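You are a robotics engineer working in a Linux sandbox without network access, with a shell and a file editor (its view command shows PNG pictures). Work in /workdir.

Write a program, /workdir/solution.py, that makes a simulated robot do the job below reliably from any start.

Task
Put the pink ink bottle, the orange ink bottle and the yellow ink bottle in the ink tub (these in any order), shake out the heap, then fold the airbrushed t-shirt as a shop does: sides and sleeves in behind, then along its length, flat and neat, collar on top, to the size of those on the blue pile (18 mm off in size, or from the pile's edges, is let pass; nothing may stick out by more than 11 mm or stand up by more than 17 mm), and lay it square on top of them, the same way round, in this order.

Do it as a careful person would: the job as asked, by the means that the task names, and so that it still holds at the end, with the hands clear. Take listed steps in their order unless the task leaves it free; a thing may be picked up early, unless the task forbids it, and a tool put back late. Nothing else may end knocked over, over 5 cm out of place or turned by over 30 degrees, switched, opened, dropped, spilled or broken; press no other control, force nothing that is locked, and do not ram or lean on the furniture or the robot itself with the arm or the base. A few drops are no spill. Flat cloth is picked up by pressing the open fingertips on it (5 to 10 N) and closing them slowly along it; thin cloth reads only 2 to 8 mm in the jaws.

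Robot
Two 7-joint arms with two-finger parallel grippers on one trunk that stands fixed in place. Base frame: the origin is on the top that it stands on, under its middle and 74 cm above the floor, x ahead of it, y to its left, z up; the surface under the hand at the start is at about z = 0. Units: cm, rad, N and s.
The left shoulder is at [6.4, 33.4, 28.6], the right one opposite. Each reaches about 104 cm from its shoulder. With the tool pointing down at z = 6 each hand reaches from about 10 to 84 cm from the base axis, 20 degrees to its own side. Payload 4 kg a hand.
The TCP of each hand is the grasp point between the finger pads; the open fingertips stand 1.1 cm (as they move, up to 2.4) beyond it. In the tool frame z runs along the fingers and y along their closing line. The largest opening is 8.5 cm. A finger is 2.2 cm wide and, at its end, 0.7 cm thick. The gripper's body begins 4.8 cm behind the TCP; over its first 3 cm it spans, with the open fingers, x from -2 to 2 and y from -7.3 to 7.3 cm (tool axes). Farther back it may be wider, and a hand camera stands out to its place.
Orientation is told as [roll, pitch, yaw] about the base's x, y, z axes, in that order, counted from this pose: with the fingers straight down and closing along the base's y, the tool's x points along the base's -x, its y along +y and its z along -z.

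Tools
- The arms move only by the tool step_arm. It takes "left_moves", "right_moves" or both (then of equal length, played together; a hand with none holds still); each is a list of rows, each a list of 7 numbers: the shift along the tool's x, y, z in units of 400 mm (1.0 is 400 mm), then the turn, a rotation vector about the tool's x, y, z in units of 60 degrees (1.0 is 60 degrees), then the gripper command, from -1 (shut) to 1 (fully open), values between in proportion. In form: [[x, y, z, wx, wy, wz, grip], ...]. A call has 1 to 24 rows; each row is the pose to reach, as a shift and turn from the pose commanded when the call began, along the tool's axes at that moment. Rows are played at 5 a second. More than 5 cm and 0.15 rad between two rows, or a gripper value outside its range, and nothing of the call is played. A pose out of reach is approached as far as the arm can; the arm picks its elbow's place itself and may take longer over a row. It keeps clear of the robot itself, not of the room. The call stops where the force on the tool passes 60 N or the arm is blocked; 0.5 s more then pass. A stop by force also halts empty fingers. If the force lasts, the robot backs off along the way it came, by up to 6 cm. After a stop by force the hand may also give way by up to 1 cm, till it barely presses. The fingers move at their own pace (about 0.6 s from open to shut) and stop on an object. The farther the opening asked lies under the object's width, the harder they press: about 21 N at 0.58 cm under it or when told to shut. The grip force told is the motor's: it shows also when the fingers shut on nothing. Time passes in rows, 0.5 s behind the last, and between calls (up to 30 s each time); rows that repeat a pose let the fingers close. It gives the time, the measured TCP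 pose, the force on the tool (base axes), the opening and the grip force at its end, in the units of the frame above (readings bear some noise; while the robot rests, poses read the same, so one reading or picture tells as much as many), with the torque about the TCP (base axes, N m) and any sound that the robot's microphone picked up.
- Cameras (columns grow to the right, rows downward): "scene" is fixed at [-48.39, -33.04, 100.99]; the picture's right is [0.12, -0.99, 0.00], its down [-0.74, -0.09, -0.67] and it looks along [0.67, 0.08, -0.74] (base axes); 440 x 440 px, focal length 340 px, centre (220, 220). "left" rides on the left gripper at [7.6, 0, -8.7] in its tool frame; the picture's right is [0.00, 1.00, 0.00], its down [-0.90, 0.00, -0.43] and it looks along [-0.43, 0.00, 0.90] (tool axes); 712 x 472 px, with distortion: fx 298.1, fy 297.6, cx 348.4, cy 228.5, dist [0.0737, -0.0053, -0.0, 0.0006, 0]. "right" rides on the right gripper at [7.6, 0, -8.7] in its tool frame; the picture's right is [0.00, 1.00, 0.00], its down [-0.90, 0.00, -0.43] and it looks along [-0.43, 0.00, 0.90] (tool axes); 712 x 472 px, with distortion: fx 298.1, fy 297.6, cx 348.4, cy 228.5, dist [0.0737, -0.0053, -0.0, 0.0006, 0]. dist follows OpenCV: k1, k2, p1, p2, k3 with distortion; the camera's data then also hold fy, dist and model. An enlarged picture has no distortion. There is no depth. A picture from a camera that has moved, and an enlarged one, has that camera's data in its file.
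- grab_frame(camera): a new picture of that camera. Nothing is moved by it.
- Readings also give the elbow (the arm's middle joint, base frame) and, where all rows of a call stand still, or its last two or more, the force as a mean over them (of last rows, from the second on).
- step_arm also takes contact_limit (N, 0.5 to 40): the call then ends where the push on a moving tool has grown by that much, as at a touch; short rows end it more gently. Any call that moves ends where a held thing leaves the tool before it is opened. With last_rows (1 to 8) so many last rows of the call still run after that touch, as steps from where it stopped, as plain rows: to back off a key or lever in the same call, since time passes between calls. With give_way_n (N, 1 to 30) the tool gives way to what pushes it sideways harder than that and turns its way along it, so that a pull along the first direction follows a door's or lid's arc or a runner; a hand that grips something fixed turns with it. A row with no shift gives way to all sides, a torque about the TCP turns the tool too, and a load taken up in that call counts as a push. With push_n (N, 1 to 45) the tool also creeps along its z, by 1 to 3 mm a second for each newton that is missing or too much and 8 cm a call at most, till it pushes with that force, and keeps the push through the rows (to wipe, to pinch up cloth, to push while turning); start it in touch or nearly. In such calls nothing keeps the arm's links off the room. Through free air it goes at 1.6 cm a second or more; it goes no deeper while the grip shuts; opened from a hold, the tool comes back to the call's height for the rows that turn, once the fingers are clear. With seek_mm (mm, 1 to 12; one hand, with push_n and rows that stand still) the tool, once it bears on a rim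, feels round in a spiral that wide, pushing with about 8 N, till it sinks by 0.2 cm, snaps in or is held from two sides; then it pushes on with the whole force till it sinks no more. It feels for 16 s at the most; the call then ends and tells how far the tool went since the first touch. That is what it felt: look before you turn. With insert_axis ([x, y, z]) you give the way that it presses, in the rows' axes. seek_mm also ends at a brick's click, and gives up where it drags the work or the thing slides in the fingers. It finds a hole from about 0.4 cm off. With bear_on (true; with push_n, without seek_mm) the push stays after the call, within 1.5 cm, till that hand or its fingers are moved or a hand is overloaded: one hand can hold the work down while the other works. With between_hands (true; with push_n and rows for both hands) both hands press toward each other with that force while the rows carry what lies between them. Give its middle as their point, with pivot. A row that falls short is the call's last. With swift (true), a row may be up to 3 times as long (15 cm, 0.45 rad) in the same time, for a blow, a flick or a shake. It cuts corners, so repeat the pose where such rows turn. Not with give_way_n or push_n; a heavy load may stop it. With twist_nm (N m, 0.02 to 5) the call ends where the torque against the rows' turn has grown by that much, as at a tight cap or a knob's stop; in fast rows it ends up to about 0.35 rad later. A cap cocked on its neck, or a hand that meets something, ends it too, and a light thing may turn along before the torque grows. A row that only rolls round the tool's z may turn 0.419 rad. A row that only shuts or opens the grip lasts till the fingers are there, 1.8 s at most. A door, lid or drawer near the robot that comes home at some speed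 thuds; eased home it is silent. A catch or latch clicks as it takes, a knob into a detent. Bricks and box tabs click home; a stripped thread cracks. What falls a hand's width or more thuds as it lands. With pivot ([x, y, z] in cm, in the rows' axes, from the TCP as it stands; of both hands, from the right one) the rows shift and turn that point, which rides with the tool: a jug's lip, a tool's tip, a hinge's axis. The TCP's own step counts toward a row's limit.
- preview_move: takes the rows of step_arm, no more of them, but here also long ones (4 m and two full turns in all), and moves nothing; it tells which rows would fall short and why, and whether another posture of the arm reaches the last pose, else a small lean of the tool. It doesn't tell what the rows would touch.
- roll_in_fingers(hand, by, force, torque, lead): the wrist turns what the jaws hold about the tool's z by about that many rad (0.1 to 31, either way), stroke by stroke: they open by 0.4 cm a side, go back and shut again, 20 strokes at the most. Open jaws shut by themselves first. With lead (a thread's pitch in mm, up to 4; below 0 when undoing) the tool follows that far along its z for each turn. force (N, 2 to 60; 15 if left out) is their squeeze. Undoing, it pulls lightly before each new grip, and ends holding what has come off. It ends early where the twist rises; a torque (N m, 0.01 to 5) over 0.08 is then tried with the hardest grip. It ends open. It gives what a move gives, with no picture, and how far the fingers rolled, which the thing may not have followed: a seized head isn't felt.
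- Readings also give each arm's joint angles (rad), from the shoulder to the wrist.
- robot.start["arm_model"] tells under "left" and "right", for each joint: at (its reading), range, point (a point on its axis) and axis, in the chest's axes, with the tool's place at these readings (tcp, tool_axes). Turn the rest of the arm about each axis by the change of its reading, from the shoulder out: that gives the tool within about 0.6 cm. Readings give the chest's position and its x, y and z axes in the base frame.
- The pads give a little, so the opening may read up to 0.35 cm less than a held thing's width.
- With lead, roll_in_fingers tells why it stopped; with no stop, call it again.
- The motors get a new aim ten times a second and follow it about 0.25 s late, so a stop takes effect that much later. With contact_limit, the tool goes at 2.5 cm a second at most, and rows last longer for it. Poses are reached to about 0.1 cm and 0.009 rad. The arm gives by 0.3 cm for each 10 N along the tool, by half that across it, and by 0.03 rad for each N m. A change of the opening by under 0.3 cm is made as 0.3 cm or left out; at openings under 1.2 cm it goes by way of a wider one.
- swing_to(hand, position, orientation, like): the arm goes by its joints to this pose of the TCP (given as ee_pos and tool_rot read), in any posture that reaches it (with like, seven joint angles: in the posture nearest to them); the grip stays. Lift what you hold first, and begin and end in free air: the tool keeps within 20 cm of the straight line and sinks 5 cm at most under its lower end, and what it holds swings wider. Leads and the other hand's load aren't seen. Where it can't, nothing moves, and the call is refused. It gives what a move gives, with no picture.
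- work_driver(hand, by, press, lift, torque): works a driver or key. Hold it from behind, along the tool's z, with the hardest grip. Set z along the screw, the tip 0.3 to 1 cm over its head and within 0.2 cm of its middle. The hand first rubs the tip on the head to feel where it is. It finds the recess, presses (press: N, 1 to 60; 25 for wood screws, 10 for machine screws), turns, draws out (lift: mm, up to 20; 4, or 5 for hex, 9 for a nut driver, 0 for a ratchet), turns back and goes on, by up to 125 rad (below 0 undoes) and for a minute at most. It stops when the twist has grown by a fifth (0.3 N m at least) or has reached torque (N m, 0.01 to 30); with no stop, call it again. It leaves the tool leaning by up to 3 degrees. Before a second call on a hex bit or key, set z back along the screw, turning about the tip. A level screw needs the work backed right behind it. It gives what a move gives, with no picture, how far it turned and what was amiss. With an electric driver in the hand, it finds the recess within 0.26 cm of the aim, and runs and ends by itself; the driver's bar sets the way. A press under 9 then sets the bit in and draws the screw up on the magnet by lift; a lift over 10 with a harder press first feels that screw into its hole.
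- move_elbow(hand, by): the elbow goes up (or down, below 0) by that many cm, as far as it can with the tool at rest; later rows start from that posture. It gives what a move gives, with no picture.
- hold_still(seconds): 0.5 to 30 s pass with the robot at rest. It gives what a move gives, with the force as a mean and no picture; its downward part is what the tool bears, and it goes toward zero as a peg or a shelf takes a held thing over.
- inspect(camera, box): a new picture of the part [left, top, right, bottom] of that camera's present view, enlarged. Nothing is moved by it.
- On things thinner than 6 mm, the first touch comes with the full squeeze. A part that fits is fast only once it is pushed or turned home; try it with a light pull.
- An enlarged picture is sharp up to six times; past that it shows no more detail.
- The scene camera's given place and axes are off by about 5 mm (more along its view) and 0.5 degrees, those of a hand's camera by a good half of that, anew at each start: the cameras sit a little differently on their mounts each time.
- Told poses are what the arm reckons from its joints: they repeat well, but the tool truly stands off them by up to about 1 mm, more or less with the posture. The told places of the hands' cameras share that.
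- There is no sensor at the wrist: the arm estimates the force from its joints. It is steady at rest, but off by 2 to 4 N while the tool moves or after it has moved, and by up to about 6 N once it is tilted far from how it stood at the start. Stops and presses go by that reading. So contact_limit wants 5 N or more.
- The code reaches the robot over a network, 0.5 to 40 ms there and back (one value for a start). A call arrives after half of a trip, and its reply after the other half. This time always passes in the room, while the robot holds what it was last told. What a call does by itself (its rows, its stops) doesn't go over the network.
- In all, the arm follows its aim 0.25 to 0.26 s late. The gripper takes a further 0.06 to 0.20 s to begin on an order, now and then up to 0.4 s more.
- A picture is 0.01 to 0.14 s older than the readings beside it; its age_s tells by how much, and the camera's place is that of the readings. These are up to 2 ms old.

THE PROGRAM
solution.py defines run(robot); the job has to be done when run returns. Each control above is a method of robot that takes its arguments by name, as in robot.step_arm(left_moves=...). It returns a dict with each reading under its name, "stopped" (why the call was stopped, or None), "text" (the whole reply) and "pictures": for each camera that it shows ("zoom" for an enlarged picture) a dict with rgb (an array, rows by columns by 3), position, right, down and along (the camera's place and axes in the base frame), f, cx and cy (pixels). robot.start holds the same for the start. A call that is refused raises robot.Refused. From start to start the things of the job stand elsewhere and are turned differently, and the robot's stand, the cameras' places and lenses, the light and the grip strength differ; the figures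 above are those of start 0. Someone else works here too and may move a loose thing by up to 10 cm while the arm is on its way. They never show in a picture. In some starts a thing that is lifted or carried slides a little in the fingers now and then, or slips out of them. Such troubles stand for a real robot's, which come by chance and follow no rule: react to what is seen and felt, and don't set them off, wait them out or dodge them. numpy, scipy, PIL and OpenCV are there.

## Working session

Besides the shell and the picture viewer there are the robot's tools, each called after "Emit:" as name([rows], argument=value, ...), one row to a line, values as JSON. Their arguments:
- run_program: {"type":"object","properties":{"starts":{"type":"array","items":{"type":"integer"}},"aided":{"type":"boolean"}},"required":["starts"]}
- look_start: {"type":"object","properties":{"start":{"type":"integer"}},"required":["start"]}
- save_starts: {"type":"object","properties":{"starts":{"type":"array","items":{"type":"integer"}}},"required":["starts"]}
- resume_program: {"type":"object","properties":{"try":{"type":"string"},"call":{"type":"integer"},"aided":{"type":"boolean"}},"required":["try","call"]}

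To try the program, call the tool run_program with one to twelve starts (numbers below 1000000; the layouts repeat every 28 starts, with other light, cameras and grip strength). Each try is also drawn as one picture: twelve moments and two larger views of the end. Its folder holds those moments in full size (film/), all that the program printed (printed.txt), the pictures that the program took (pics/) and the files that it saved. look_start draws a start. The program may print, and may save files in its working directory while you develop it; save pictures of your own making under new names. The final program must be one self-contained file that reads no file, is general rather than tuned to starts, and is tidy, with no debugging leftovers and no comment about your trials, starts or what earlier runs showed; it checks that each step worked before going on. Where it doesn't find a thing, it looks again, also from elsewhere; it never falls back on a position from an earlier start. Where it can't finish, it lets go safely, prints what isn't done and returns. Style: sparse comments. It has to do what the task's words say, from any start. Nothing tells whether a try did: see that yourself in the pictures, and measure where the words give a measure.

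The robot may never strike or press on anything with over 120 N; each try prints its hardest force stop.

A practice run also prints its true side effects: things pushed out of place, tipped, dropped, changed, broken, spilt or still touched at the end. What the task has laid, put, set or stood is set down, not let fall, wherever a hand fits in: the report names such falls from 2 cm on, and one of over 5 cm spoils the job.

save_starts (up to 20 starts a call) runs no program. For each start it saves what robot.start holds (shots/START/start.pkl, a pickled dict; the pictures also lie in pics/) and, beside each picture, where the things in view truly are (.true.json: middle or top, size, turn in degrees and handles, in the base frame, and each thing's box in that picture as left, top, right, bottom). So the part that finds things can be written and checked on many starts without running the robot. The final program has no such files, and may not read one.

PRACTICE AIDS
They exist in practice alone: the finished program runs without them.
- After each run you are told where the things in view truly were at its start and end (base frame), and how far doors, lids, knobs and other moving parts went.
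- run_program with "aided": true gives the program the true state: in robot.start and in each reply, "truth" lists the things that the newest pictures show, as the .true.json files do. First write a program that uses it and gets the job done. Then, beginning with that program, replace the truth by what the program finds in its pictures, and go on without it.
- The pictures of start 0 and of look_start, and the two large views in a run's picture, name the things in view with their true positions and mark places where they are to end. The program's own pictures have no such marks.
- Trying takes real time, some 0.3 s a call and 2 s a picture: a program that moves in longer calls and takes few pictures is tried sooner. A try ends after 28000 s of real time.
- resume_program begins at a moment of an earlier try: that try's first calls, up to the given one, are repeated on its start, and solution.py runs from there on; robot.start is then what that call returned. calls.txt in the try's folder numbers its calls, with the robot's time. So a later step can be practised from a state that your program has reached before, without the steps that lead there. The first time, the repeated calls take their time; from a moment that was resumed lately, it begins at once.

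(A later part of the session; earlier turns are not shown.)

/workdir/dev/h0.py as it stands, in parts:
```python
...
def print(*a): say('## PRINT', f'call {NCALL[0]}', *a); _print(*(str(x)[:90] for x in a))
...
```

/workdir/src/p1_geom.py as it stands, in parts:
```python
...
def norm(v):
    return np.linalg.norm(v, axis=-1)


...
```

Emit:
run_program(starts=[0,4,17,23,25,26,27,13,24,2,14,10], aided=true)

```text
start 0: the program ran to its end; ended at 323 s after 142 calls; force stops 0; side effects: none; picture: runs/028_start0/film.png
truly, at the start (base frame, cm): pink ink bottle middle [2.4, -17.3, 5.0], turned -85.0 degrees; ink tub inside top [16.1, 0.3, 0.4], turned -78.0 degrees; orange ink bottle middle [9.7, -15.6, 5.0], turned -109.0 degrees; yellow ink bottle middle [24.4, -16.6, 5.0], turned -80.0 degrees; airbrushed t-shirt middle [49.1, -79.4, 3.2], its own corners (two of the hem, then the upper outer ends) [[53.5, -83.7, 0.2], [48.9, -77.7, 0.1], [49.9, -68.2, 0.8], [55.6, -75.8, 1.3]], the middle of its top edge [50.1, -67.3, 0.4], 19% lying open; polishing cloth middle [54.2, -10.0, 2.0], its own corners [[54.3, -11.1, 0.1], [58.7, -0.9, 0.1], [56.5, -2.0, 3.8], [45.2, -23.0, 0.1]], 29% lying open
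truly, at the end (base frame, cm): pink ink bottle middle [12.9, 3.7, 5.4], turned -166.0 degrees; ink tub inside top [16.0, 1.0, 0.4], turned -79.0 degrees; orange ink bottle middle [18.6, 1.1, 5.4], turned -74.0 degrees; yellow ink bottle middle [13.8, -3.6, 5.4], turned -39.0 degrees; airbrushed t-shirt middle [49.1, -79.4, 3.2], its own corners (two of the hem, then the upper outer ends) [[53.5, -83.7, 0.2], [48.9, -77.7, 0.1], [49.9, -68.2, 0.8], [55.6, -75.8, 1.3]], the middle of its top edge [50.1, -67.3, 0.4], 19% lying open; polishing cloth middle [54.2, -10.0, 2.0], its own corners [[54.3, -11.1, 0.1], [58.7, -0.9, 0.1], [56.5, -2.0, 3.8], [45.2, -23.0, 0.1]], 29% lying open
Looking for the bottle again: test
Looking for the bottle again: test
bottles done

start 4: the program ran to its end; ended at 437 s after 198 calls; force stops 0; side effects: none; picture: runs/028_start4/film.png
truly, at the start (base frame, cm): pink ink bottle middle [10.2, -19.2, 5.0], turned -94.0 degrees; ink tub inside top [17.8, -4.9, 0.4], turned -108.0 degrees; orange ink bottle middle [17.2, -23.9, 5.0], turned -76.0 degrees; yellow ink bottle middle [26.5, -18.2, 5.0], turned -95.0 degrees; airbrushed t-shirt middle [55.2, -78.5, 3.2], its own corners (two of the hem, then the upper outer ends) [[60.1, -82.3, 0.2], [54.9, -76.8, 0.1], [54.9, -67.3, 0.8], [61.4, -74.2, 1.3]], the middle of its top edge [54.9, -66.4, 0.4], 19% lying open; polishing cloth middle [59.2, -15.0, 2.0], its own corners [[59.3, -16.1, 0.1], [63.7, -5.9, 0.1], [61.5, -7.0, 3.8], [50.2, -28.0, 0.1]], 29% lying open; folded t-shirt middle [21.6, -80.4, 3.1], turned -88.0 degrees; folded t-shirt middle [22.6, -79.8, 1.0], turned -90.0 degrees
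truly, at the end (base frame, cm): pink ink bottle middle [15.4, -4.2, 5.4], turned 128.0 degrees; ink tub inside top [17.3, -4.8, 0.4], turned -110.0 degrees; orange ink bottle middle [21.4, -2.1, 5.4], turned -51.0 degrees; yellow ink bottle middle [19.1, -9.3, 5.4], turned -43.0 degrees; airbrushed t-shirt middle [55.2, -78.5, 3.2], its own corners (two of the hem, then the upper outer ends) [[60.1, -82.3, 0.2], [54.9, -76.8, 0.1], [54.9, -67.3, 0.8], [61.4, -74.2, 1.3]], the middle of its top edge [54.9, -66.4, 0.4], 19% lying open; ink tub middle [17.3, -4.8, 2.3], turned -110.0 degrees; polishing cloth middle [59.2, -15.0, 2.0], its own corners [[59.3, -16.1, 0.1], [63.7, -5.9, 0.1], [61.5, -7.0, 3.8], [50.2, -28.0, 0.1]], 29% lying open
Looking for the bottle again: test
Looking for the bottle again: test
Looking for the bottle again: the pink bottle was missed
bottles done

start 17: the program ran to its end; ended at 323 s after 147 calls; force stops 0; side effects: none; picture: runs/028_start17/film.png
truly, at the start (base frame, cm): pink ink bottle middle [1.3, -24.2, 5.0], turned -93.0 degrees; orange ink bottle middle [14.8, -29.4, 5.0], turned -109.0 degrees; yellow ink bottle middle [23.5, -23.5, 5.0], turned -73.0 degrees; airbrushed t-shirt middle [49.7, -81.9, 3.2], its own corners (two of the hem, then the upper outer ends) [[52.7, -87.3, 0.2], [50.0, -80.2, 0.1], [53.5, -71.4, 0.8], [57.0, -80.2, 1.3]], the middle of its top edge [53.9, -70.5, 0.4], 19% lying open; polishing cloth middle [54.2, -20.0, 2.0], its own corners [[54.3, -21.1, 0.1], [58.7, -10.9, 0.1], [56.5, -12.0, 3.8], [45.2, -33.0, 0.1]], 29% lying open
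truly, at the end (base frame, cm): pink ink bottle middle [18.7, -8.0, 5.4], turned 175.0 degrees; ink tub inside top [14.6, -10.5, 0.4], turned -113.0 degrees; orange ink bottle middle [13.1, -7.7, 5.4], turned -155.0 degrees; yellow ink bottle middle [10.5, -13.5, 5.4], turned -98.0 degrees; airbrushed t-shirt middle [49.7, -81.9, 3.2], its own corners (two of the hem, then the upper outer ends) [[52.7, -87.3, 0.2], [50.0, -80.2, 0.1], [53.5, -71.4, 0.8], [57.0, -80.2, 1.3]], the middle of its top edge [53.9, -70.5, 0.4], 19% lying open; ink tub middle [14.6, -10.5, 2.3], turned -113.0 degrees
Looking for the bottle again: test
Looking for the bottle again: stopped in row 6 (right hand): the held thing left the tool; the commanded pose is now the
Looking for the bottle again: test
Looking for the bottle again: the orange bottle was missed
Looking for the bottle again: the orange bottle was missed
bottles done

start 23: the program ran to its end; ended at 240 s after 110 calls; force stops 0; side effects: none; picture: runs/028_start23/film.png
truly, at the start (base frame, cm): pink ink bottle middle [44.6, 20.6, 5.0], turned 78.0 degrees; ink tub inside top [29.6, 4.5, 0.4], turned 112.0 degrees; orange ink bottle middle [32.8, 21.8, 5.0], turned 85.0 degrees; yellow ink bottle middle [25.6, 18.6, 5.0], turned 114.0 degrees; airbrushed t-shirt middle [5.4, 84.7, 3.2], its own corners (two of the hem, then the upper outer ends) [[2.2, 90.0, 0.2], [5.1, 83.0, 0.1], [1.9, 74.0, 0.8], [-1.8, 82.8, 1.3]], the middle of its top edge [1.5, 73.2, 0.4], 19% lying open; ink tub middle [29.6, 4.5, 2.3], turned 112.0 degrees
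truly, at the end (base frame, cm): pink ink bottle middle [33.6, 2.0, 5.4], turned -16.0 degrees; ink tub inside top [29.6, 4.5, 0.4], turned 112.0 degrees; orange ink bottle middle [27.2, 3.4, 5.4], turned 42.0 degrees; yellow ink bottle middle [30.6, 8.7, 5.4], turned 105.0 degrees; airbrushed t-shirt middle [5.4, 84.7, 3.2], its own corners (two of the hem, then the upper outer ends) [[2.2, 90.0, 0.2], [5.1, 83.0, 0.1], [1.9, 74.0, 0.8], [-1.8, 82.8, 1.3]], the middle of its top edge [1.5, 73.2, 0.4], 19% lying open; ink tub middle [29.6, 4.5, 2.3], turned 112.0 degrees
Looking for the bottle again: test
Looking for the bottle again: test
bottles done

start 25: the program ran to its end; ended at 253 s after 117 calls; force stops 0; side effects: none; picture: runs/028_start25/film.png
truly, at the start (base frame, cm): pink ink bottle middle [43.8, 21.0, 5.0], turned 72.0 degrees; ink tub inside top [32.7, 6.1, 0.4], turned 85.0 degrees; orange ink bottle middle [34.9, 22.9, 5.0], turned 88.0 degrees; yellow ink bottle middle [21.5, 19.4, 5.0], turned 93.0 degrees; airbrushed t-shirt middle [2.8, 84.8, 3.2], its own corners (two of the hem, then the upper outer ends) [[-1.4, 89.3, 0.2], [2.9, 83.0, 0.1], [1.5, 73.6, 0.8], [-3.9, 81.4, 1.3]], the middle of its top edge [1.3, 72.7, 0.4], 19% lying open; ink tub middle [32.7, 6.1, 2.3], turned 85.0 degrees; folded t-shirt middle [36.9, 82.4, 3.1], turned 89.0 degrees; folded t-shirt middle [36.0, 82.2, 1.0], turned 87.0 degrees
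truly, at the end (base frame, cm): pink ink bottle middle [30.4, 10.0, 5.4], turned 51.0 degrees; ink tub inside top [32.7, 6.1, 0.4], turned 85.0 degrees; orange ink bottle middle [35.4, 6.0, 5.4], turned 96.0 degrees; yellow ink bottle middle [29.6, 2.6, 5.4], turned 74.0 degrees; airbrushed t-shirt middle [2.8, 84.8, 3.2], its own corners (two of the hem, then the upper outer ends) [[-1.4, 89.3, 0.2], [2.9, 83.0, 0.1], [1.5, 73.6, 0.8], [-3.9, 81.4, 1.3]], the middle of its top edge [1.3, 72.7, 0.4], 19% lying open; ink tub middle [32.7, 6.1, 2.3], turned 85.0 degrees
Looking for the bottle again: test
Looking for the bottle again: test
bottles done

start 26: the program ran to its end; ended at 323 s after 147 calls; force stops 0; side effects: none; picture: runs/028_start26/film.png
truly, at the start (base frame, cm): pink ink bottle middle [40.9, 17.7, 5.0], turned 71.0 degrees; ink tub inside top [29.5, 3.8, 0.4], turned 84.0 degrees; orange ink bottle middle [32.9, 23.5, 5.0], turned 93.0 degrees; yellow ink bottle middle [21.3, 20.8, 5.0], turned 109.0 degrees; airbrushed t-shirt middle [-4.7, 83.4, 3.2], its own corners (two of the hem, then the upper outer ends) [[-9.6, 87.3, 0.2], [-4.4, 81.7, 0.1], [-4.4, 72.2, 0.8], [-10.9, 79.1, 1.3]], the middle of its top edge [-4.5, 71.3, 0.4], 19% lying open; ink tub middle [29.5, 3.8, 2.3], turned 84.0 degrees; folded t-shirt middle [30.2, 79.6, 3.1], turned 76.0 degrees; folded t-shirt middle [29.2, 79.8, 1.0], turned 74.0 degrees
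truly, at the end (base frame, cm): pink ink bottle middle [32.5, 6.9, 5.4], turned 157.0 degrees; ink tub inside top [29.6, 3.8, 0.4], turned 84.0 degrees; orange ink bottle middle [27.5, 4.0, 5.4], turned 72.0 degrees; yellow ink bottle middle [31.9, -0.2, 5.4], turned 87.0 degrees; airbrushed t-shirt middle [-4.7, 83.4, 3.2], its own corners (two of the hem, then the upper outer ends) [[-9.6, 87.3, 0.2], [-4.4, 81.7, 0.1], [-4.4, 72.2, 0.8], [-10.9, 79.1, 1.3]], the middle of its top edge [-4.5, 71.3, 0.4], 19% lying open; ink tub middle [29.6, 3.8, 2.3], turned 84.0 degrees
Looking for the bottle again: test
Looking for the bottle again: test
Looking for the bottle again: stopped in row 6 (right hand): the held thing left the tool; the commanded pose is now the
Looking for the bottle again: stopped in row 15 (right hand): the held thing left the tool; the commanded pose is now th
bottles done

start 27: the program ran to its end; ended at 400 s after 204 calls; force stops 0; side effects: ts ink orange on the floor; ts ink orange was dropped, not set down; orange ink bottle was let fall 72 cm into its place; picture: runs/028_start27/film.png
truly, at the start (base frame, cm): pink ink bottle middle [36.4, -18.8, 5.0], turned 14.0 degrees; ink tub inside top [16.8, -17.7, 0.4], turned 35.0 degrees; orange ink bottle middle [31.8, -10.5, 5.0], turned 32.0 degrees; yellow ink bottle middle [23.5, -6.1, 5.0], turned 35.0 degrees; airbrushed t-shirt middle [44.5, 64.1, 3.2], its own corners (two of the hem, then the upper outer ends) [[45.0, 70.2, 0.2], [43.3, 62.8, 0.1], [35.4, 57.5, 0.8], [37.5, 66.7, 1.3]], the middle of its top edge [34.6, 57.0, 0.4], 19% lying open; ink tub middle [16.8, -17.7, 2.3], turned 35.0 degrees
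truly, at the end (base frame, cm): pink ink bottle middle [18.1, -19.8, 5.4], turned 10.0 degrees; ink tub inside top [16.8, -17.7, 0.4], turned 35.0 degrees; orange ink bottle middle [38.4, -46.5, -72.2], turned 67.0 degrees; yellow ink bottle middle [18.0, -13.3, 5.4], turned 52.0 degrees; airbrushed t-shirt middle [44.5, 64.1, 3.2], its own corners (two of the hem, then the upper outer ends) [[45.0, 70.2, 0.2], [43.3, 62.8, 0.1], [35.4, 57.5, 0.8], [37.5, 66.7, 1.3]], the middle of its top edge [34.6, 57.0, 0.4], 19% lying open; ink tub middle [16.8, -17.7, 2.3], turned 35.0 degrees
Looking for the bottle again: test
Looking for the bottle again: test
Looking for the bottle again: the orange bottle could not be set down
error Failed('the orange bottle is not in sight')

start 13: the program ran to its end; ended at 282 s after 131 calls; force stops 0; side effects: none; picture: runs/028_start13/film.png
truly, at the start (base frame, cm): pink ink bottle middle [41.2, 22.3, 5.0], turned 52.0 degrees; ink tub inside top [30.1, 7.1, 0.4], turned 84.0 degrees; orange ink bottle middle [31.7, 24.2, 5.0], turned 60.0 degrees; yellow ink bottle middle [21.9, 20.8, 5.0], turned 125.0 degrees; airbrushed t-shirt middle [-7.6, 77.2, 3.2], its own corners (two of the hem, then the upper outer ends) [[-13.1, 80.1, 0.2], [-7.0, 75.6, 0.1], [-5.2, 66.2, 0.8], [-12.9, 71.8, 1.3]], the middle of its top edge [-5.1, 65.3, 0.4], 19% lying open; ink tub middle [30.1, 7.1, 2.3], turned 84.0 degrees
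truly, at the end (base frame, cm): pink ink bottle middle [33.2, 10.5, 5.4], turned -46.0 degrees; ink tub inside top [30.2, 7.1, 0.4], turned 84.0 degrees; orange ink bottle middle [27.6, 7.4, 5.4], turned 58.0 degrees; yellow ink bottle middle [32.5, 3.3, 5.4], turned 105.0 degrees; airbrushed t-shirt middle [-7.6, 77.2, 3.2], its own corners (two of the hem, then the upper outer ends) [[-13.1, 80.1, 0.2], [-7.0, 75.6, 0.1], [-5.2, 66.2, 0.8], [-12.9, 71.8, 1.3]], the middle of its top edge [-5.1, 65.3, 0.4], 19% lying open; ink tub middle [30.2, 7.1, 2.3], turned 84.0 degrees
Looking for the bottle again: test
Looking for the bottle again: test
Looking for the bottle again: stopped in row 7 (left hand): the held thing left the tool; the commanded pose is now the 
bottles done

start 24: the program ran to its end; ended at 906 s after 466 calls; force stops 0; side effects: none; picture: runs/028_start24/film.png
truly, at the start (base frame, cm): pink ink bottle middle [28.6, -13.3, 5.0], turned 35.0 degrees; ink tub inside top [13.2, -17.6, 0.4], turned 52.0 degrees; orange ink bottle middle [25.0, -8.2, 5.0], turned 24.0 degrees; yellow ink bottle middle [16.5, -1.3, 5.0], turned 59.0 degrees; airbrushed t-shirt middle [42.4, 62.4, 3.2], its own corners (two of the hem, then the upper outer ends) [[43.8, 68.4, 0.2], [41.0, 61.3, 0.1], [32.4, 57.2, 0.8], [35.9, 66.1, 1.3]], the middle of its top edge [31.6, 56.9, 0.4], 19% lying open; folded t-shirt middle [66.2, 34.1, 3.1], turned 56.0 degrees; folded t-shirt middle [64.5, 34.0, 1.0], turned 54.0 degrees
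truly, at the end (base frame, cm): pink ink bottle middle [48.0, 1.0, 5.0], turned -13.0 degrees; orange ink bottle middle [17.6, -16.3, 5.4], turned 45.0 degrees; yellow ink bottle middle [11.5, -16.2, 5.4], turned 48.0 degrees; airbrushed t-shirt middle [42.4, 62.4, 3.2], its own corners (two of the hem, then the upper outer ends) [[43.8, 68.4, 0.2], [41.0, 61.3, 0.1], [32.4, 57.2, 0.8], [35.9, 66.1, 1.3]], the middle of its top edge [31.6, 56.9, 0.4], 19% lying open; folded t-shirt middle [66.2, 34.1, 3.1], turned 56.0 degrees; folded t-shirt middle [64.5, 34.0, 1.0], turned 54.0 degrees; ink tub middle [13.2, -17.7, 2.3], turned 52.0 degrees
Looking for the bottle again: test
Looking for the bottle again: test
Looking for the bottle again: the pink bottle was missed
Looking for the bottle again: the pink bottle could not be set down
Looking for the bottle again: the pink bottle could not be set down
Looking for the bottle again: the pink bottle could not be set down
Looking for the bottle again: the pink bottle could not be set down
Looking for the bottle again: the pink bottle could not be set down
error Failed('the bottles are not all in the tub')

start 2: the program ran to its end; ended at 436 s after 195 calls; force stops 0; side effects: none; picture: runs/028_start2/film.png
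truly, at the start (base frame, cm): pink ink bottle middle [23.6, -7.6, 5.0], turned 51.0 degrees; ink tub inside top [7.8, -12.3, 0.4], turned 53.0 degrees; orange ink bottle middle [19.9, -1.8, 5.0], turned 51.0 degrees; yellow ink bottle middle [8.8, 3.7, 5.0], turned 35.0 degrees; airbrushed t-shirt middle [41.5, 64.9, 3.2], its own corners (two of the hem, then the upper outer ends) [[42.7, 71.0, 0.2], [40.1, 63.9, 0.1], [31.7, 59.5, 0.8], [34.8, 68.4, 1.3]], the middle of its top edge [30.9, 59.1, 0.4], 19% lying open; folded t-shirt middle [61.4, 36.4, 3.1], turned 40.0 degrees
truly, at the end (base frame, cm): pink ink bottle middle [4.9, -10.3, 5.4], turned 16.0 degrees; ink tub inside top [7.4, -11.6, 0.4], turned 56.0 degrees; orange ink bottle middle [19.3, -3.2, 1.8], turned -163.0 degrees; yellow ink bottle middle [8.8, 3.7, 5.0], turned 35.0 degrees; airbrushed t-shirt middle [41.5, 64.9, 3.2], its own corners (two of the hem, then the upper outer ends) [[42.7, 71.0, 0.2], [40.1, 63.9, 0.1], [31.7, 59.5, 0.8], [34.8, 68.4, 1.3]], the middle of its top edge [30.9, 59.1, 0.4], 19% lying open; ink tub middle [7.4, -11.6, 2.3], turned 56.0 degrees
Looking for the bottle again: test
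Looking for the bottle again: test
Looking for the bottle again: stopped in row 9 (right hand): the held thing left the tool; the commanded pose is now the
Looking for the bottle again: the orange bottle was missed
Looking for the bottle again: the orange bottle was missed
Looking for the bottle again: the orange bottle was missed
Looking for the bottle again: the orange bottle was missed
Looking for the bottle again: the orange bottle was missed
Looking for the bottle again: the orange bottle was missed
Looking for the bottle again: the orange bottle was missed
Looking for the bottle again: the orange bottle was missed
Looking for the bottle again: the orange bottle was missed
Looking for the bottle again: the orange bottle was missed
error Failed('the bottles are not all in the tub')

start 14: the program ran to its end; ended at 244 s after 118 calls; force stops 0; side effects: none; picture: runs/028_start14/film.png
truly, at the start (base frame, cm): pink ink bottle middle [39.5, -15.6, 5.0], turned 42.0 degrees; ink tub inside top [18.2, -18.8, 0.4], turned 46.0 degrees; orange ink bottle middle [31.0, -7.1, 5.0], turned 84.0 degrees; yellow ink bottle middle [23.0, -4.1, 5.0], turned 39.0 degrees; airbrushed t-shirt middle [52.0, 58.7, 3.2], its own corners (two of the hem, then the upper outer ends) [[51.6, 64.9, 0.2], [50.9, 57.3, 0.1], [43.8, 51.0, 0.8], [44.7, 60.5, 1.3]], the middle of its top edge [43.1, 50.5, 0.4], 19% lying open; folded t-shirt middle [73.4, 35.6, 3.1], turned 49.0 degrees; folded t-shirt middle [72.1, 35.9, 1.0], turned 47.0 degrees; ink tub middle [18.2, -18.8, 2.3], turned 46.0 degrees
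truly, at the end (base frame, cm): pink ink bottle middle [22.5, -18.2, 5.4], turned 35.0 degrees; ink tub inside top [18.2, -18.8, 0.4], turned 46.0 degrees; orange ink bottle middle [17.8, -23.6, 5.4], turned -148.0 degrees; yellow ink bottle middle [16.4, -17.1, 5.4], turned 52.0 degrees; airbrushed t-shirt middle [52.0, 58.7, 3.2], its own corners (two of the hem, then the upper outer ends) [[51.6, 64.9, 0.2], [50.9, 57.3, 0.1], [43.8, 51.0, 0.8], [44.7, 60.5, 1.3]], the middle of its top edge [43.1, 50.5, 0.4], 19% lying open; ink tub middle [18.2, -18.8, 2.3], turned 46.0 degrees
Looking for the bottle again: test
Looking for the bottle again: test
bottles done

start 10: the program ran to its end; ended at 301 s after 132 calls; force stops 0; side effects: none; picture: runs/028_start10/film.png
truly, at the start (base frame, cm): pink ink bottle middle [43.0, 18.3, 5.0], turned 52.0 degrees; ink tub inside top [29.4, 4.2, 0.4], turned 76.0 degrees; orange ink bottle middle [35.0, 24.9, 5.0], turned 115.0 degrees; yellow ink bottle middle [25.5, 16.8, 5.0], turned 96.0 degrees; airbrushed t-shirt middle [-7.1, 84.5, 3.2], its own corners (two of the hem, then the upper outer ends) [[-11.9, 88.4, 0.2], [-6.8, 82.8, 0.1], [-7.0, 73.3, 0.8], [-13.3, 80.3, 1.3]], the middle of its top edge [-7.0, 72.4, 0.4], 19% lying open; ink tub middle [29.4, 4.2, 2.3], turned 76.0 degrees; folded t-shirt middle [27.2, 80.1, 3.1], turned 79.0 degrees; folded t-shirt middle [26.2, 80.5, 1.0], turned 76.0 degrees
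truly, at the end (base frame, cm): pink ink bottle middle [27.2, 6.7, 5.4], turned 80.0 degrees; ink tub inside top [27.9, 3.7, 0.4], turned 84.0 degrees; orange ink bottle middle [32.6, 7.0, 5.4], turned 169.0 degrees; yellow ink bottle middle [30.1, -0.2, 5.4], turned 87.0 degrees; airbrushed t-shirt middle [-7.1, 84.5, 3.2], its own corners (two of the hem, then the upper outer ends) [[-11.9, 88.4, 0.2], [-6.8, 82.8, 0.1], [-7.0, 73.3, 0.8], [-13.3, 80.3, 1.3]], the middle of its top edge [-7.0, 72.4, 0.4], 19% lying open; ink tub middle [27.9, 3.7, 2.3], turned 84.0 degrees; folded t-shirt middle [27.2, 80.1, 3.1], turned 79.0 degrees; folded t-shirt middle [26.2, 80.5, 1.0], turned 76.0 degrees
Looking for the bottle again: test
Looking for the bottle again: test
Looking for the bottle again: the pink bottle was missed
bottles done
```

```bash
cd /workdir; for k in 23 25 26 27; do cp runs/028_start$k/room.pkl rooms/$k.pkl; done; grep -n "##\|STOP" runs/028_start27/log.txt | cut -c1-210 | tail -42; echo; grep "## tub" runs/028_start24/log.txt | cut -c1-150 | head -14; echo;  grep -n "##\|STOP" runs/028_start2/log.txt | cut -c1-200 | sed -n 14,30p
```

```text
28:## ROOM 27 R=68
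29:## R=70 call 27 bottle plan 6.4 pink left 7 [ 36.24 -19.11   7.    -1.05   0.    -0.     6.  ] None
38:## PRINT call 35 Looking for the bottle again: test
45:## BOTTLE 41 pink [ 36.51 -16.41   2.51] 3.6 [0.15 2.16] [([36.3, -16.2, 1.8], 55.0, 90)]
46:## R=113 call 41 bottle plan 6.4 orange left 7 [ 31.77 -10.26   7.    -1.03   0.    -0.     6.  ] None
54:## PRINT call 48 Looking for the bottle again: test
60:## BOTTLE 53 orange [29.94 -7.32 -2.93] 3.6 [0.64 2.23] [([29.7, -7.5, 1.8], 103.0, 90)]
61:## R=145 call 53 bottle plan 6.262352941176471 yellow left 7 [23.33 -6.18  7.   -1.61 -0.   -0.    6.  ] None
70:## tub held 61 [ 16.61 -17.84   0.61] [ 16.82 -18.1    0.59] [([16.8, -17.7, 0.4], 35.0)]
73:[64 t=125.5 R=173] step 15 {'contact_limit': 6} |l [18.1, -13.68, 7.46] F[0.2, -0.3, 0.4] w3.51 e[14, 8, 61] STOP stopped in row 10 (left hand): the force on the tool changed by as much as was asked; the com
76:## R=178 call 66 bottle plan 6.624551554508516 pink left 3 [ 35.87 -15.95   2.37  -0.63   0.76  -0.55   5.4 ] [36.51  7.59  7.   -0.69 -0.48  0.4   5.  ]
89:[79 t=167.3 R=224] step 15 {'contact_limit': 6} |l [36.52, 7.58, 5.32] F[-0.1, 0.6, 1.9] w3.48 e[43, 22, 46] STOP stopped in row 15 (left hand): the force on the tool changed by as much as was asked; the com
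92:## R=229 call 81 bottle plan 6.354117647058824 pink left 7 [36.25  7.82  7.   -0.69  0.   -0.    6.  ] None
102:## tub held 90 [ 16.61 -17.84   0.61] [ 16.87 -18.01   0.59] [([16.8, -17.7, 0.4], 35.0)]
105:[93 t=198.2 R=264] step 15 {'contact_limit': 6} |l [18.17, -20.03, 7.43] F[0.7, 0.9, 1.4] w3.48 e[16, 5, 58] STOP stopped in row 9 (left hand): the force on the tool changed by as much as was asked; the com
108:## R=269 call 95 bottle plan 5.268661107355804 orange right 0 [28.96 -6.95  3.42  0.3   0.54 -0.2   5.4 ] [21.94  8.68  7.   -0.02 -1.1   0.02  5.  ]
122:[109 t=235.2 R=306] step 15 {'contact_limit': 8} |r [21.93, 8.74, 11.35] F[-0.7, 1.3, 5.8] w2.35 e[34, -8, 48] STOP stopped in row 15 (right hand): the force on the tool changed by as much as was asked; the
131:## tub 117 [ 16.61 -17.84   0.61] [ 16.5  -17.99   0.6 ] [([16.8, -17.7, 0.4], 35.0)]
141:[127 t=268.9 R=352] step 15 {'contact_limit': 8} |r [21.93, 8.74, 11.34] F[0.2, 3.0, 6.1] w2.35 e[34, -8, 47] STOP stopped in row 15 (right hand): the force on the tool changed by as much as was asked; the 
149:## tub 134 [ 16.5  -17.99   0.6 ] [ 16.57 -18.     0.61] [([16.8, -17.7, 0.4], 35.0)]
158:[143 t=299.1 R=408] step 15 {'contact_limit': 8} |r [21.95, 8.65, 11.39] F[-0.8, 1.8, 5.1] w2.35 e[34, -8, 47] STOP stopped in row 15 (right hand): the force on the tool changed by as much as was asked; the
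166:## tub 150 [ 16.57 -18.     0.61] [ 16.62 -17.86   0.61] [([16.8, -17.7, 0.4], 35.0)]
175:[159 t=330.0 R=468] step 15 {'contact_limit': 8} |r [21.91, 8.7, 11.36] F[-0.8, 1.7, 5.9] w2.35 e[34, -8, 48] STOP stopped in row 15 (right hand): the force on the tool changed by as much as was asked; the 
183:## tub 166 [ 16.62 -17.86   0.61] [ 16.58 -17.77   0.61] [([16.8, -17.7, 0.4], 35.0)]
184:## PRINT call 166 Looking for the bottle again: the orange bottle could not be set down

## tub held 61 [ 13.35 -17.39   0.91] [ 13.26 -17.56   0.91] [([13.2, -17.6, 0.4], 52.0)]
## tub held 74 [ 13.35 -17.39   0.91] [ 13.37 -17.48   0.9 ] [([13.2, -17.6, 0.4], 52.0)]
## tub held 181 [ 13.35 -17.39   0.91] [ 13.39 -17.42   0.91] [([13.2, -17.6, 0.4], 52.0)]
## tub 187 [ 13.35 -17.39   0.91] [ 13.38 -17.46   0.92] [([13.2, -17.6, 0.4], 52.0)]
## tub 195 [ 13.38 -17.46   0.92] [ 13.36 -17.48   0.92] [([13.2, -17.6, 0.4], 52.0)]
## tub 203 [ 13.36 -17.48   0.92] [ 13.42 -17.47   0.92] [([13.2, -17.6, 0.4], 52.0)]
## tub 211 [ 13.42 -17.47   0.92] [ 13.42 -17.49   0.92] [([13.2, -17.6, 0.4], 52.0)]
## tub held 229 [ 13.42 -17.49   0.92] [ 13.29 -17.58   0.93] [([13.2, -17.6, 0.4], 52.0)]
## tub 236 [ 13.42 -17.49   0.92] [ 13.39 -17.5    0.92] [([13.2, -17.6, 0.4], 52.0)]
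## tub 244 [ 13.39 -17.5    0.92] [ 13.44 -17.45   0.92] [([13.2, -17.6, 0.4], 52.0)]
## tub 252 [ 13.44 -17.45   0.92] [ 13.42 -17.48   0.92] [([13.2, -17.6, 0.4], 52.0)]
## tub 260 [ 13.42 -17.48   0.92] [ 13.43 -17.53   0.92] [([13.2, -17.6, 0.4], 52.0)]
## tub held 278 [ 13.43 -17.53   0.92] [ 13.31 -17.59   0.94] [([13.2, -17.6, 0.4], 52.0)]
## tub 284 [ 13.43 -17.53   0.92] [ 13.4  -17.5    0.92] [([13.2, -17.6, 0.4], 52.0)]

98:## BOTTLE 86 orange [24.55 14.14 -0.83] 3.6 [0.35 2.19] [([25.0, 14.1, 1.8], 44.0, 90)]
99:## R=284 call 86 bottle plan 6.771260935542973 orange right 4 [26.64 12.5   3.06  2.1  -0.89  0.7   5.4 ] [24.55 -1.86  7.    1.03 -0.24 -0.4   5.  ]
106:[93 t=224.1 R=303] step 14  |r [26.77, 3.32, 19.89] F[0.5, 1.7, 0.8] w0.0 e[20, -14, 63] STOP stopped in row 9 (right hand): the held thing left the tool; the commanded pose is now the measured on
108:## PRINT call 93 Looking for the bottle again: stopped in row 9 (right hand): the held thing left the tool; the commanded pose is now the measured one
121:## BOTTLE 105 orange [19.11 -3.36 -1.31] 3.6 [0.41 1.84] [([19.3, -3.2, 1.8], -163.0, 90)]
122:## R=324 call 105 bottle plan 6.17535001380862 orange left 12 [19.3  -4.07  2.53 -1.31 -0.2   0.76  5.4 ] [35.11  4.64  7.   -1.54  0.03 -0.78  5.  ]
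126:[109 t=253.6 R=335] step 10 {'contact_limit': 12} |l [19.54, -4.69, 3.53] F[2.2, 1.0, 7.6] w5.4 e[19, -3, 46] STOP stopped in row 10 (left hand): the force on the tool changed by as much as was as
127:## PRINT call 109 Looking for the bottle again: the orange bottle was missed
134:## BOTTLE 115 orange [18.86 -2.96 -1.27] 3.6 [0.67 2.1 ] [([19.3, -3.2, 1.8], -163.0, 90)]
135:## R=351 call 115 bottle plan 6.186532521049243 orange left 12 [19.08 -3.66  2.53 -1.27 -0.23  0.75  5.4 ] [34.86  5.04  7.   -1.53  0.03 -0.78  5.  ]
141:[121 t=287.9 R=377] step 10 {'contact_limit': 12} |l [19.33, -4.41, 3.51] F[2.7, 0.2, 5.3] w5.4 e[14, -4, 46] STOP stopped in row 10 (left hand): the force on the tool changed by as much as was as
142:## PRINT call 121 Looking for the bottle again: the orange bottle was missed
148:## BOTTLE 126 orange [19.11 -3.25 -1.32] 3.6 [0.89 2.67] [([19.3, -3.2, 1.8], -163.0, 90)]
149:## R=391 call 126 bottle plan 6.171329476649625 orange left 12 [19.29 -3.96  2.53 -1.32 -0.19  0.76  5.4 ] [35.11  4.75  7.   -1.54  0.03 -0.78  5.  ]
153:[130 t=306.6 R=405] step 10 {'contact_limit': 12} |l [19.49, -4.57, 3.51] F[-0.5, -0.5, 7.6] w5.44 e[18, -3, 46] STOP stopped in row 10 (left hand): the force on the tool changed by as much as was
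154:## PRINT call 130 Looking for the bottle again: the orange bottle was missed
160:## BOTTLE 135 orange [18.94 -3.45 -1.27] 3.6 [0.48 2.04] [([19.3, -3.2, 1.8], -163.0, 90)]
```

```bash
cd /workdir; for k in 4 17 10 24; do echo == $k; grep -B6 "was missed" runs/028_start$k/log.txt | grep -v grab | cut -c1-190 | head -8; grep "## BOTTLE" runs/028_start$k/log.txt | cut -c1-150|head -5; done; python - <<'E'
import re,glob,numpy as np
for f in sorted(glob.glob('/workdir/runs/028_*/log.txt')):
    out=[]
    for l in open(f):
        if l.startswith('## tub'):
            a=re.findall(r'\[([^\[\]]*)\]',l); t=re.search(r'\(\[(.*?)\], (.*?)\)',l)
            if t and len(a)>=3:
                m=np.array(a[1].split(),float); tt=np.array(t.group(1).split(','),float); out.append(('h' if 'held' in l else '')+f"{np.linalg.norm(m[:2]-tt[:2]):.1f}/{(np.degrees(m[2])-float(t.group(2))+90)%180-90:.0f}")
            else: out.append('none')
    print(f[14:25],*out[:22])
E
```

```text
== 4
## R=459 call 153 bottle plan 5.987058823529412 pink right 7 [ 29.28 -49.55   7.    -0.62   0.    -0.     6.  ] None
[154 t=339.9 R=461] step 8  |r [29.27, -49.49, 19.94] F[-3.8, 0.9, -0.4] w8.49 e[10, -35, 70] 
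[156 t=341.1 R=464] step 3  |r [28.58, -49.45, 12.0] F[-0.4, 2.5, -0.6] w6.01 e[16, -38, 69] 
[157 t=343.9 R=467] step 11 {'contact_limit': 12} |r [28.55, -49.41, 6.96] F[-0.5, 3.0, 1.1] w6.01 e[21, -41, 67] 
[158 t=346.0 R=469] step 4  |r [28.57, -49.42, 6.98] F[-0.5, 3.0, 1.1] w0.0 e[21, -41, 67] 
## PRINT call 158 Looking for the bottle again: the pink bottle was missed
## BOTTLE 25 yellow [ 27.46 -15.29   2.2 ] 3.6 [0.38 1.83] [([27.4, -15.3, 1.8], 37.0, 90)]
## BOTTLE 66 pink [  9.31 -21.64  -1.26] 3.6 [0.44 2.03] [([9.4, -21.9, 1.8], -160.0, 90)]
## BOTTLE 101 pink [ 33.44 -38.71   1.79] 3.6 [0.49 1.46] [([33.7, -39.4, 5.0], -93.0, 0)]
## BOTTLE 119 pink [ 32.91 -16.86  -1.88] 3.6 [0.38 2.02] [([32.8, -17.0, 1.8], 164.0, 90)]
## BOTTLE 138 pink [ 30.11 -31.79  -1.04] 3.6 [0.92 1.27] [([31.0, -32.8, 5.0], -169.0, 0)]
== 17
## BOTTLE 82 orange [ 20.56 -22.18   1.05] 3.6 [0.37 2.27] [([21.0, -22.2, 1.8], 151.0, 90)]
## R=271 call 82 bottle plan 5.170179464785948 orange left 4 [ 22.25 -20.12   3.06  -1.88  -0.72  -0.87   5.4 ] [36.56 -6.18  7.   -0.91 -0.29  0.37  5.  ]
[83 t=193.1 R=275] step 14  |l [22.3, -20.17, 16.06] F[-0.1, -1.0, -0.1] w8.48 e[30, 13, 57] 
[84 t=194.5 R=277] step 4  |l [24.48, -17.35, 5.74] F[-0.6, -1.0, 1.1] w5.36 e[36, 11, 49] 
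[85 t=196.9 R=280] step 10 {'contact_limit': 12} |l [22.87, -19.56, 4.23] F[-0.6, -0.8, 0.2] w5.36 e[36, 10, 47] STOP stopped in row 10 (left hand): the force on the tool changed by as much 
## PRINT call 85 Looking for the bottle again: the orange bottle was missed
--
## BOTTLE 90 orange [ 20.32 -22.37   1.05] 3.6 [0.5  2.31] [([21.0, -22.2, 1.8], 151.0, 90)]
## BOTTLE 26 yellow [ 22.68 -26.61  -0.88] 3.6 [0.41 1.56] [([23.3, -26.8, 1.8], -141.0, 90)]
## BOTTLE 70 orange [ 16.96 -26.55   0.84] 3.6 [0.36 1.65] [([17.7, -26.0, 1.8], -41.0, 90)]
## BOTTLE 82 orange [ 20.56 -22.18   1.05] 3.6 [0.37 2.27] [([21.0, -22.2, 1.8], 151.0, 90)]
## BOTTLE 90 orange [ 20.32 -22.37   1.05] 3.6 [0.5  2.31] [([21.0, -22.2, 1.8], 151.0, 90)]
## BOTTLE 99 orange [ 20.43 -22.33   1.05] 3.6 [0.7  2.48] [([21.0, -22.2, 1.8], 151.0, 90)]
== 10
[61 t=136.6 R=188] swin  {'hand': 'right'} |r [36.39, 12.96, 19.29] F[-1.8, 1.5, -0.2] w8.52 e[11, -12, 65] 
[62 t=138.1 R=190] step 5  |r [38.42, 19.75, 15.56] F[-0.8, 1.9, 1.2] w8.52 e[4, -1, 56] 
[63 t=148.7 R=199] swin  {'hand': 'right'} |r [38.4, 19.74, 15.53] F[-1.0, 2.3, 0.2] w8.52 e[10, -2, 57] 
[64 t=150.1 R=201] step 4  |r [34.91, 18.82, 5.42] F[0.3, 1.3, 0.8] w5.44 e[8, 4, 49] 
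[65 t=152.6 R=203] step 10 {'contact_limit': 12} |r [38.5, 19.65, 2.62] F[-0.6, 2.5, 0.1] w5.44 e[10, 5, 47] 
[66 t=154.5 R=205] step 4  |r [38.5, 19.64, 2.61] F[-0.7, 2.6, 0.0] w0.0 e[10, 5, 47] 
## PRINT call 66 Looking for the bottle again: the pink bottle was missed
## BOTTLE 31 pink [39.94 20.04 -2.83] 3.6 [0.43 2.03] [([39.8, 19.8, 1.8], 108.0, 90)]
## BOTTLE 45 orange [41.93 27.96 -0.92] 3.6 [0.19 1.83] [([41.8, 27.5, 1.8], 40.0, 90)]
## BOTTLE 72 pink [43.17 10.62 -2.83] 3.6 [0.71 1.52] [([42.9, 10.4, 1.8], 108.0, 90)]
== 24
## BOTTLE 103 pink [43.87 11.96  1.63] 3.6 [0.88 1.05] [([43.5, 11.5, 5.0], -167.0, 0)]
## R=300 call 103 bottle plan 6.800753088223546 pink left 4 [44.17 14.6   3.06 -1.31 -0.13 -1.12  5.4 ] [27.87 11.96  7.   -0.77 -0.34  0.33  5.  ]
[104 t=220.6 R=305] step 14  |l [44.18, 14.64, 16.11] F[5.1, 1.9, 3.0] w8.53 e[35, 39, 58] 
[105 t=222.0 R=306] step 4  |l [44.59, 18.22, 5.83] F[2.4, 2.3, 2.6] w5.44 e[41, 42, 49] 
[106 t=224.5 R=309] step 10 {'contact_limit': 12} |l [44.12, 14.61, 3.08] F[2.4, 1.8, 1.9] w5.44 e[43, 41, 47] 
[107 t=226.5 R=311] step 4  |l [44.11, 14.62, 3.08] F[2.0, 1.9, 2.0] w0.0 e[43, 41, 47] 
## PRINT call 107 Looking for the bottle again: the pink bottle was missed
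## BOTTLE 40 pink [ 26.13 -13.52   2.93] 3.6 [0.31 1.9 ] [([26.0, -13.8, 1.8], -100.0, 90)]
## BOTTLE 53 orange [21.66 -9.06  0.  ] 10.3 [1.72 0.66] [([21.4, -9.2, 5.0], 26.0, 0)]
## BOTTLE 103 pink [43.87 11.96  1.63] 3.6 [0.88 1.05] [([43.5, 11.5, 5.0], -167.0, 0)]
## BOTTLE 124 pink [44.2   8.09  1.8 ] 3.6 [1.06 1.11] [([43.8, 9.5, 5.0], -66.0, 0)]
## BOTTLE 154 pink [29.33  7.27 -0.85] 3.6 [0.35 1.45] [([29.5, 6.9, 1.8], -140.0, 90)]
028_start0/ h0.2/-1 h0.3/0 h0.3/-2 0.4/-0
028_start10 h0.6/0 h0.3/-0 h0.4/0 0.4/-0
028_start13 h0.2/0 h0.2/0 h0.2/0 0.2/0
028_start14 h0.0/-1 h0.1/-1 h0.2/-0 0.1/-1
028_start17 h0.1/0 h0.5/0 h0.1/0 0.5/0
028_start2/ h0.2/0
028_start23 h0.5/-0 h0.4/1 h0.2/0 0.2/0
028_start24 h0.1/0 h0.2/-0 h0.3/0 0.2/1 0.2/1 0.3/1 0.2/1 h0.1/1 0.2/1 0.3/1 0.3/1 0.2/1 h0.1/2 0.2/1 0.3/1 0.3/1 0.3/0 h0.2/1 0.3/1 0.3/1 0.3/1 0.3/1
028_start25 h0.4/-0 h0.2/-1 h0.4/0 0.4/-0
028_start26 h0.4/-1 h0.0/-1 h0.4/-0 0.3/-1
028_start27 h0.4/-1 h0.3/-1 0.4/-1 0.4/-0 0.2/-0 0.2/-0
028_start4/ h0.1/-0 h0.2/0 h0.1/0 0.1/0
```

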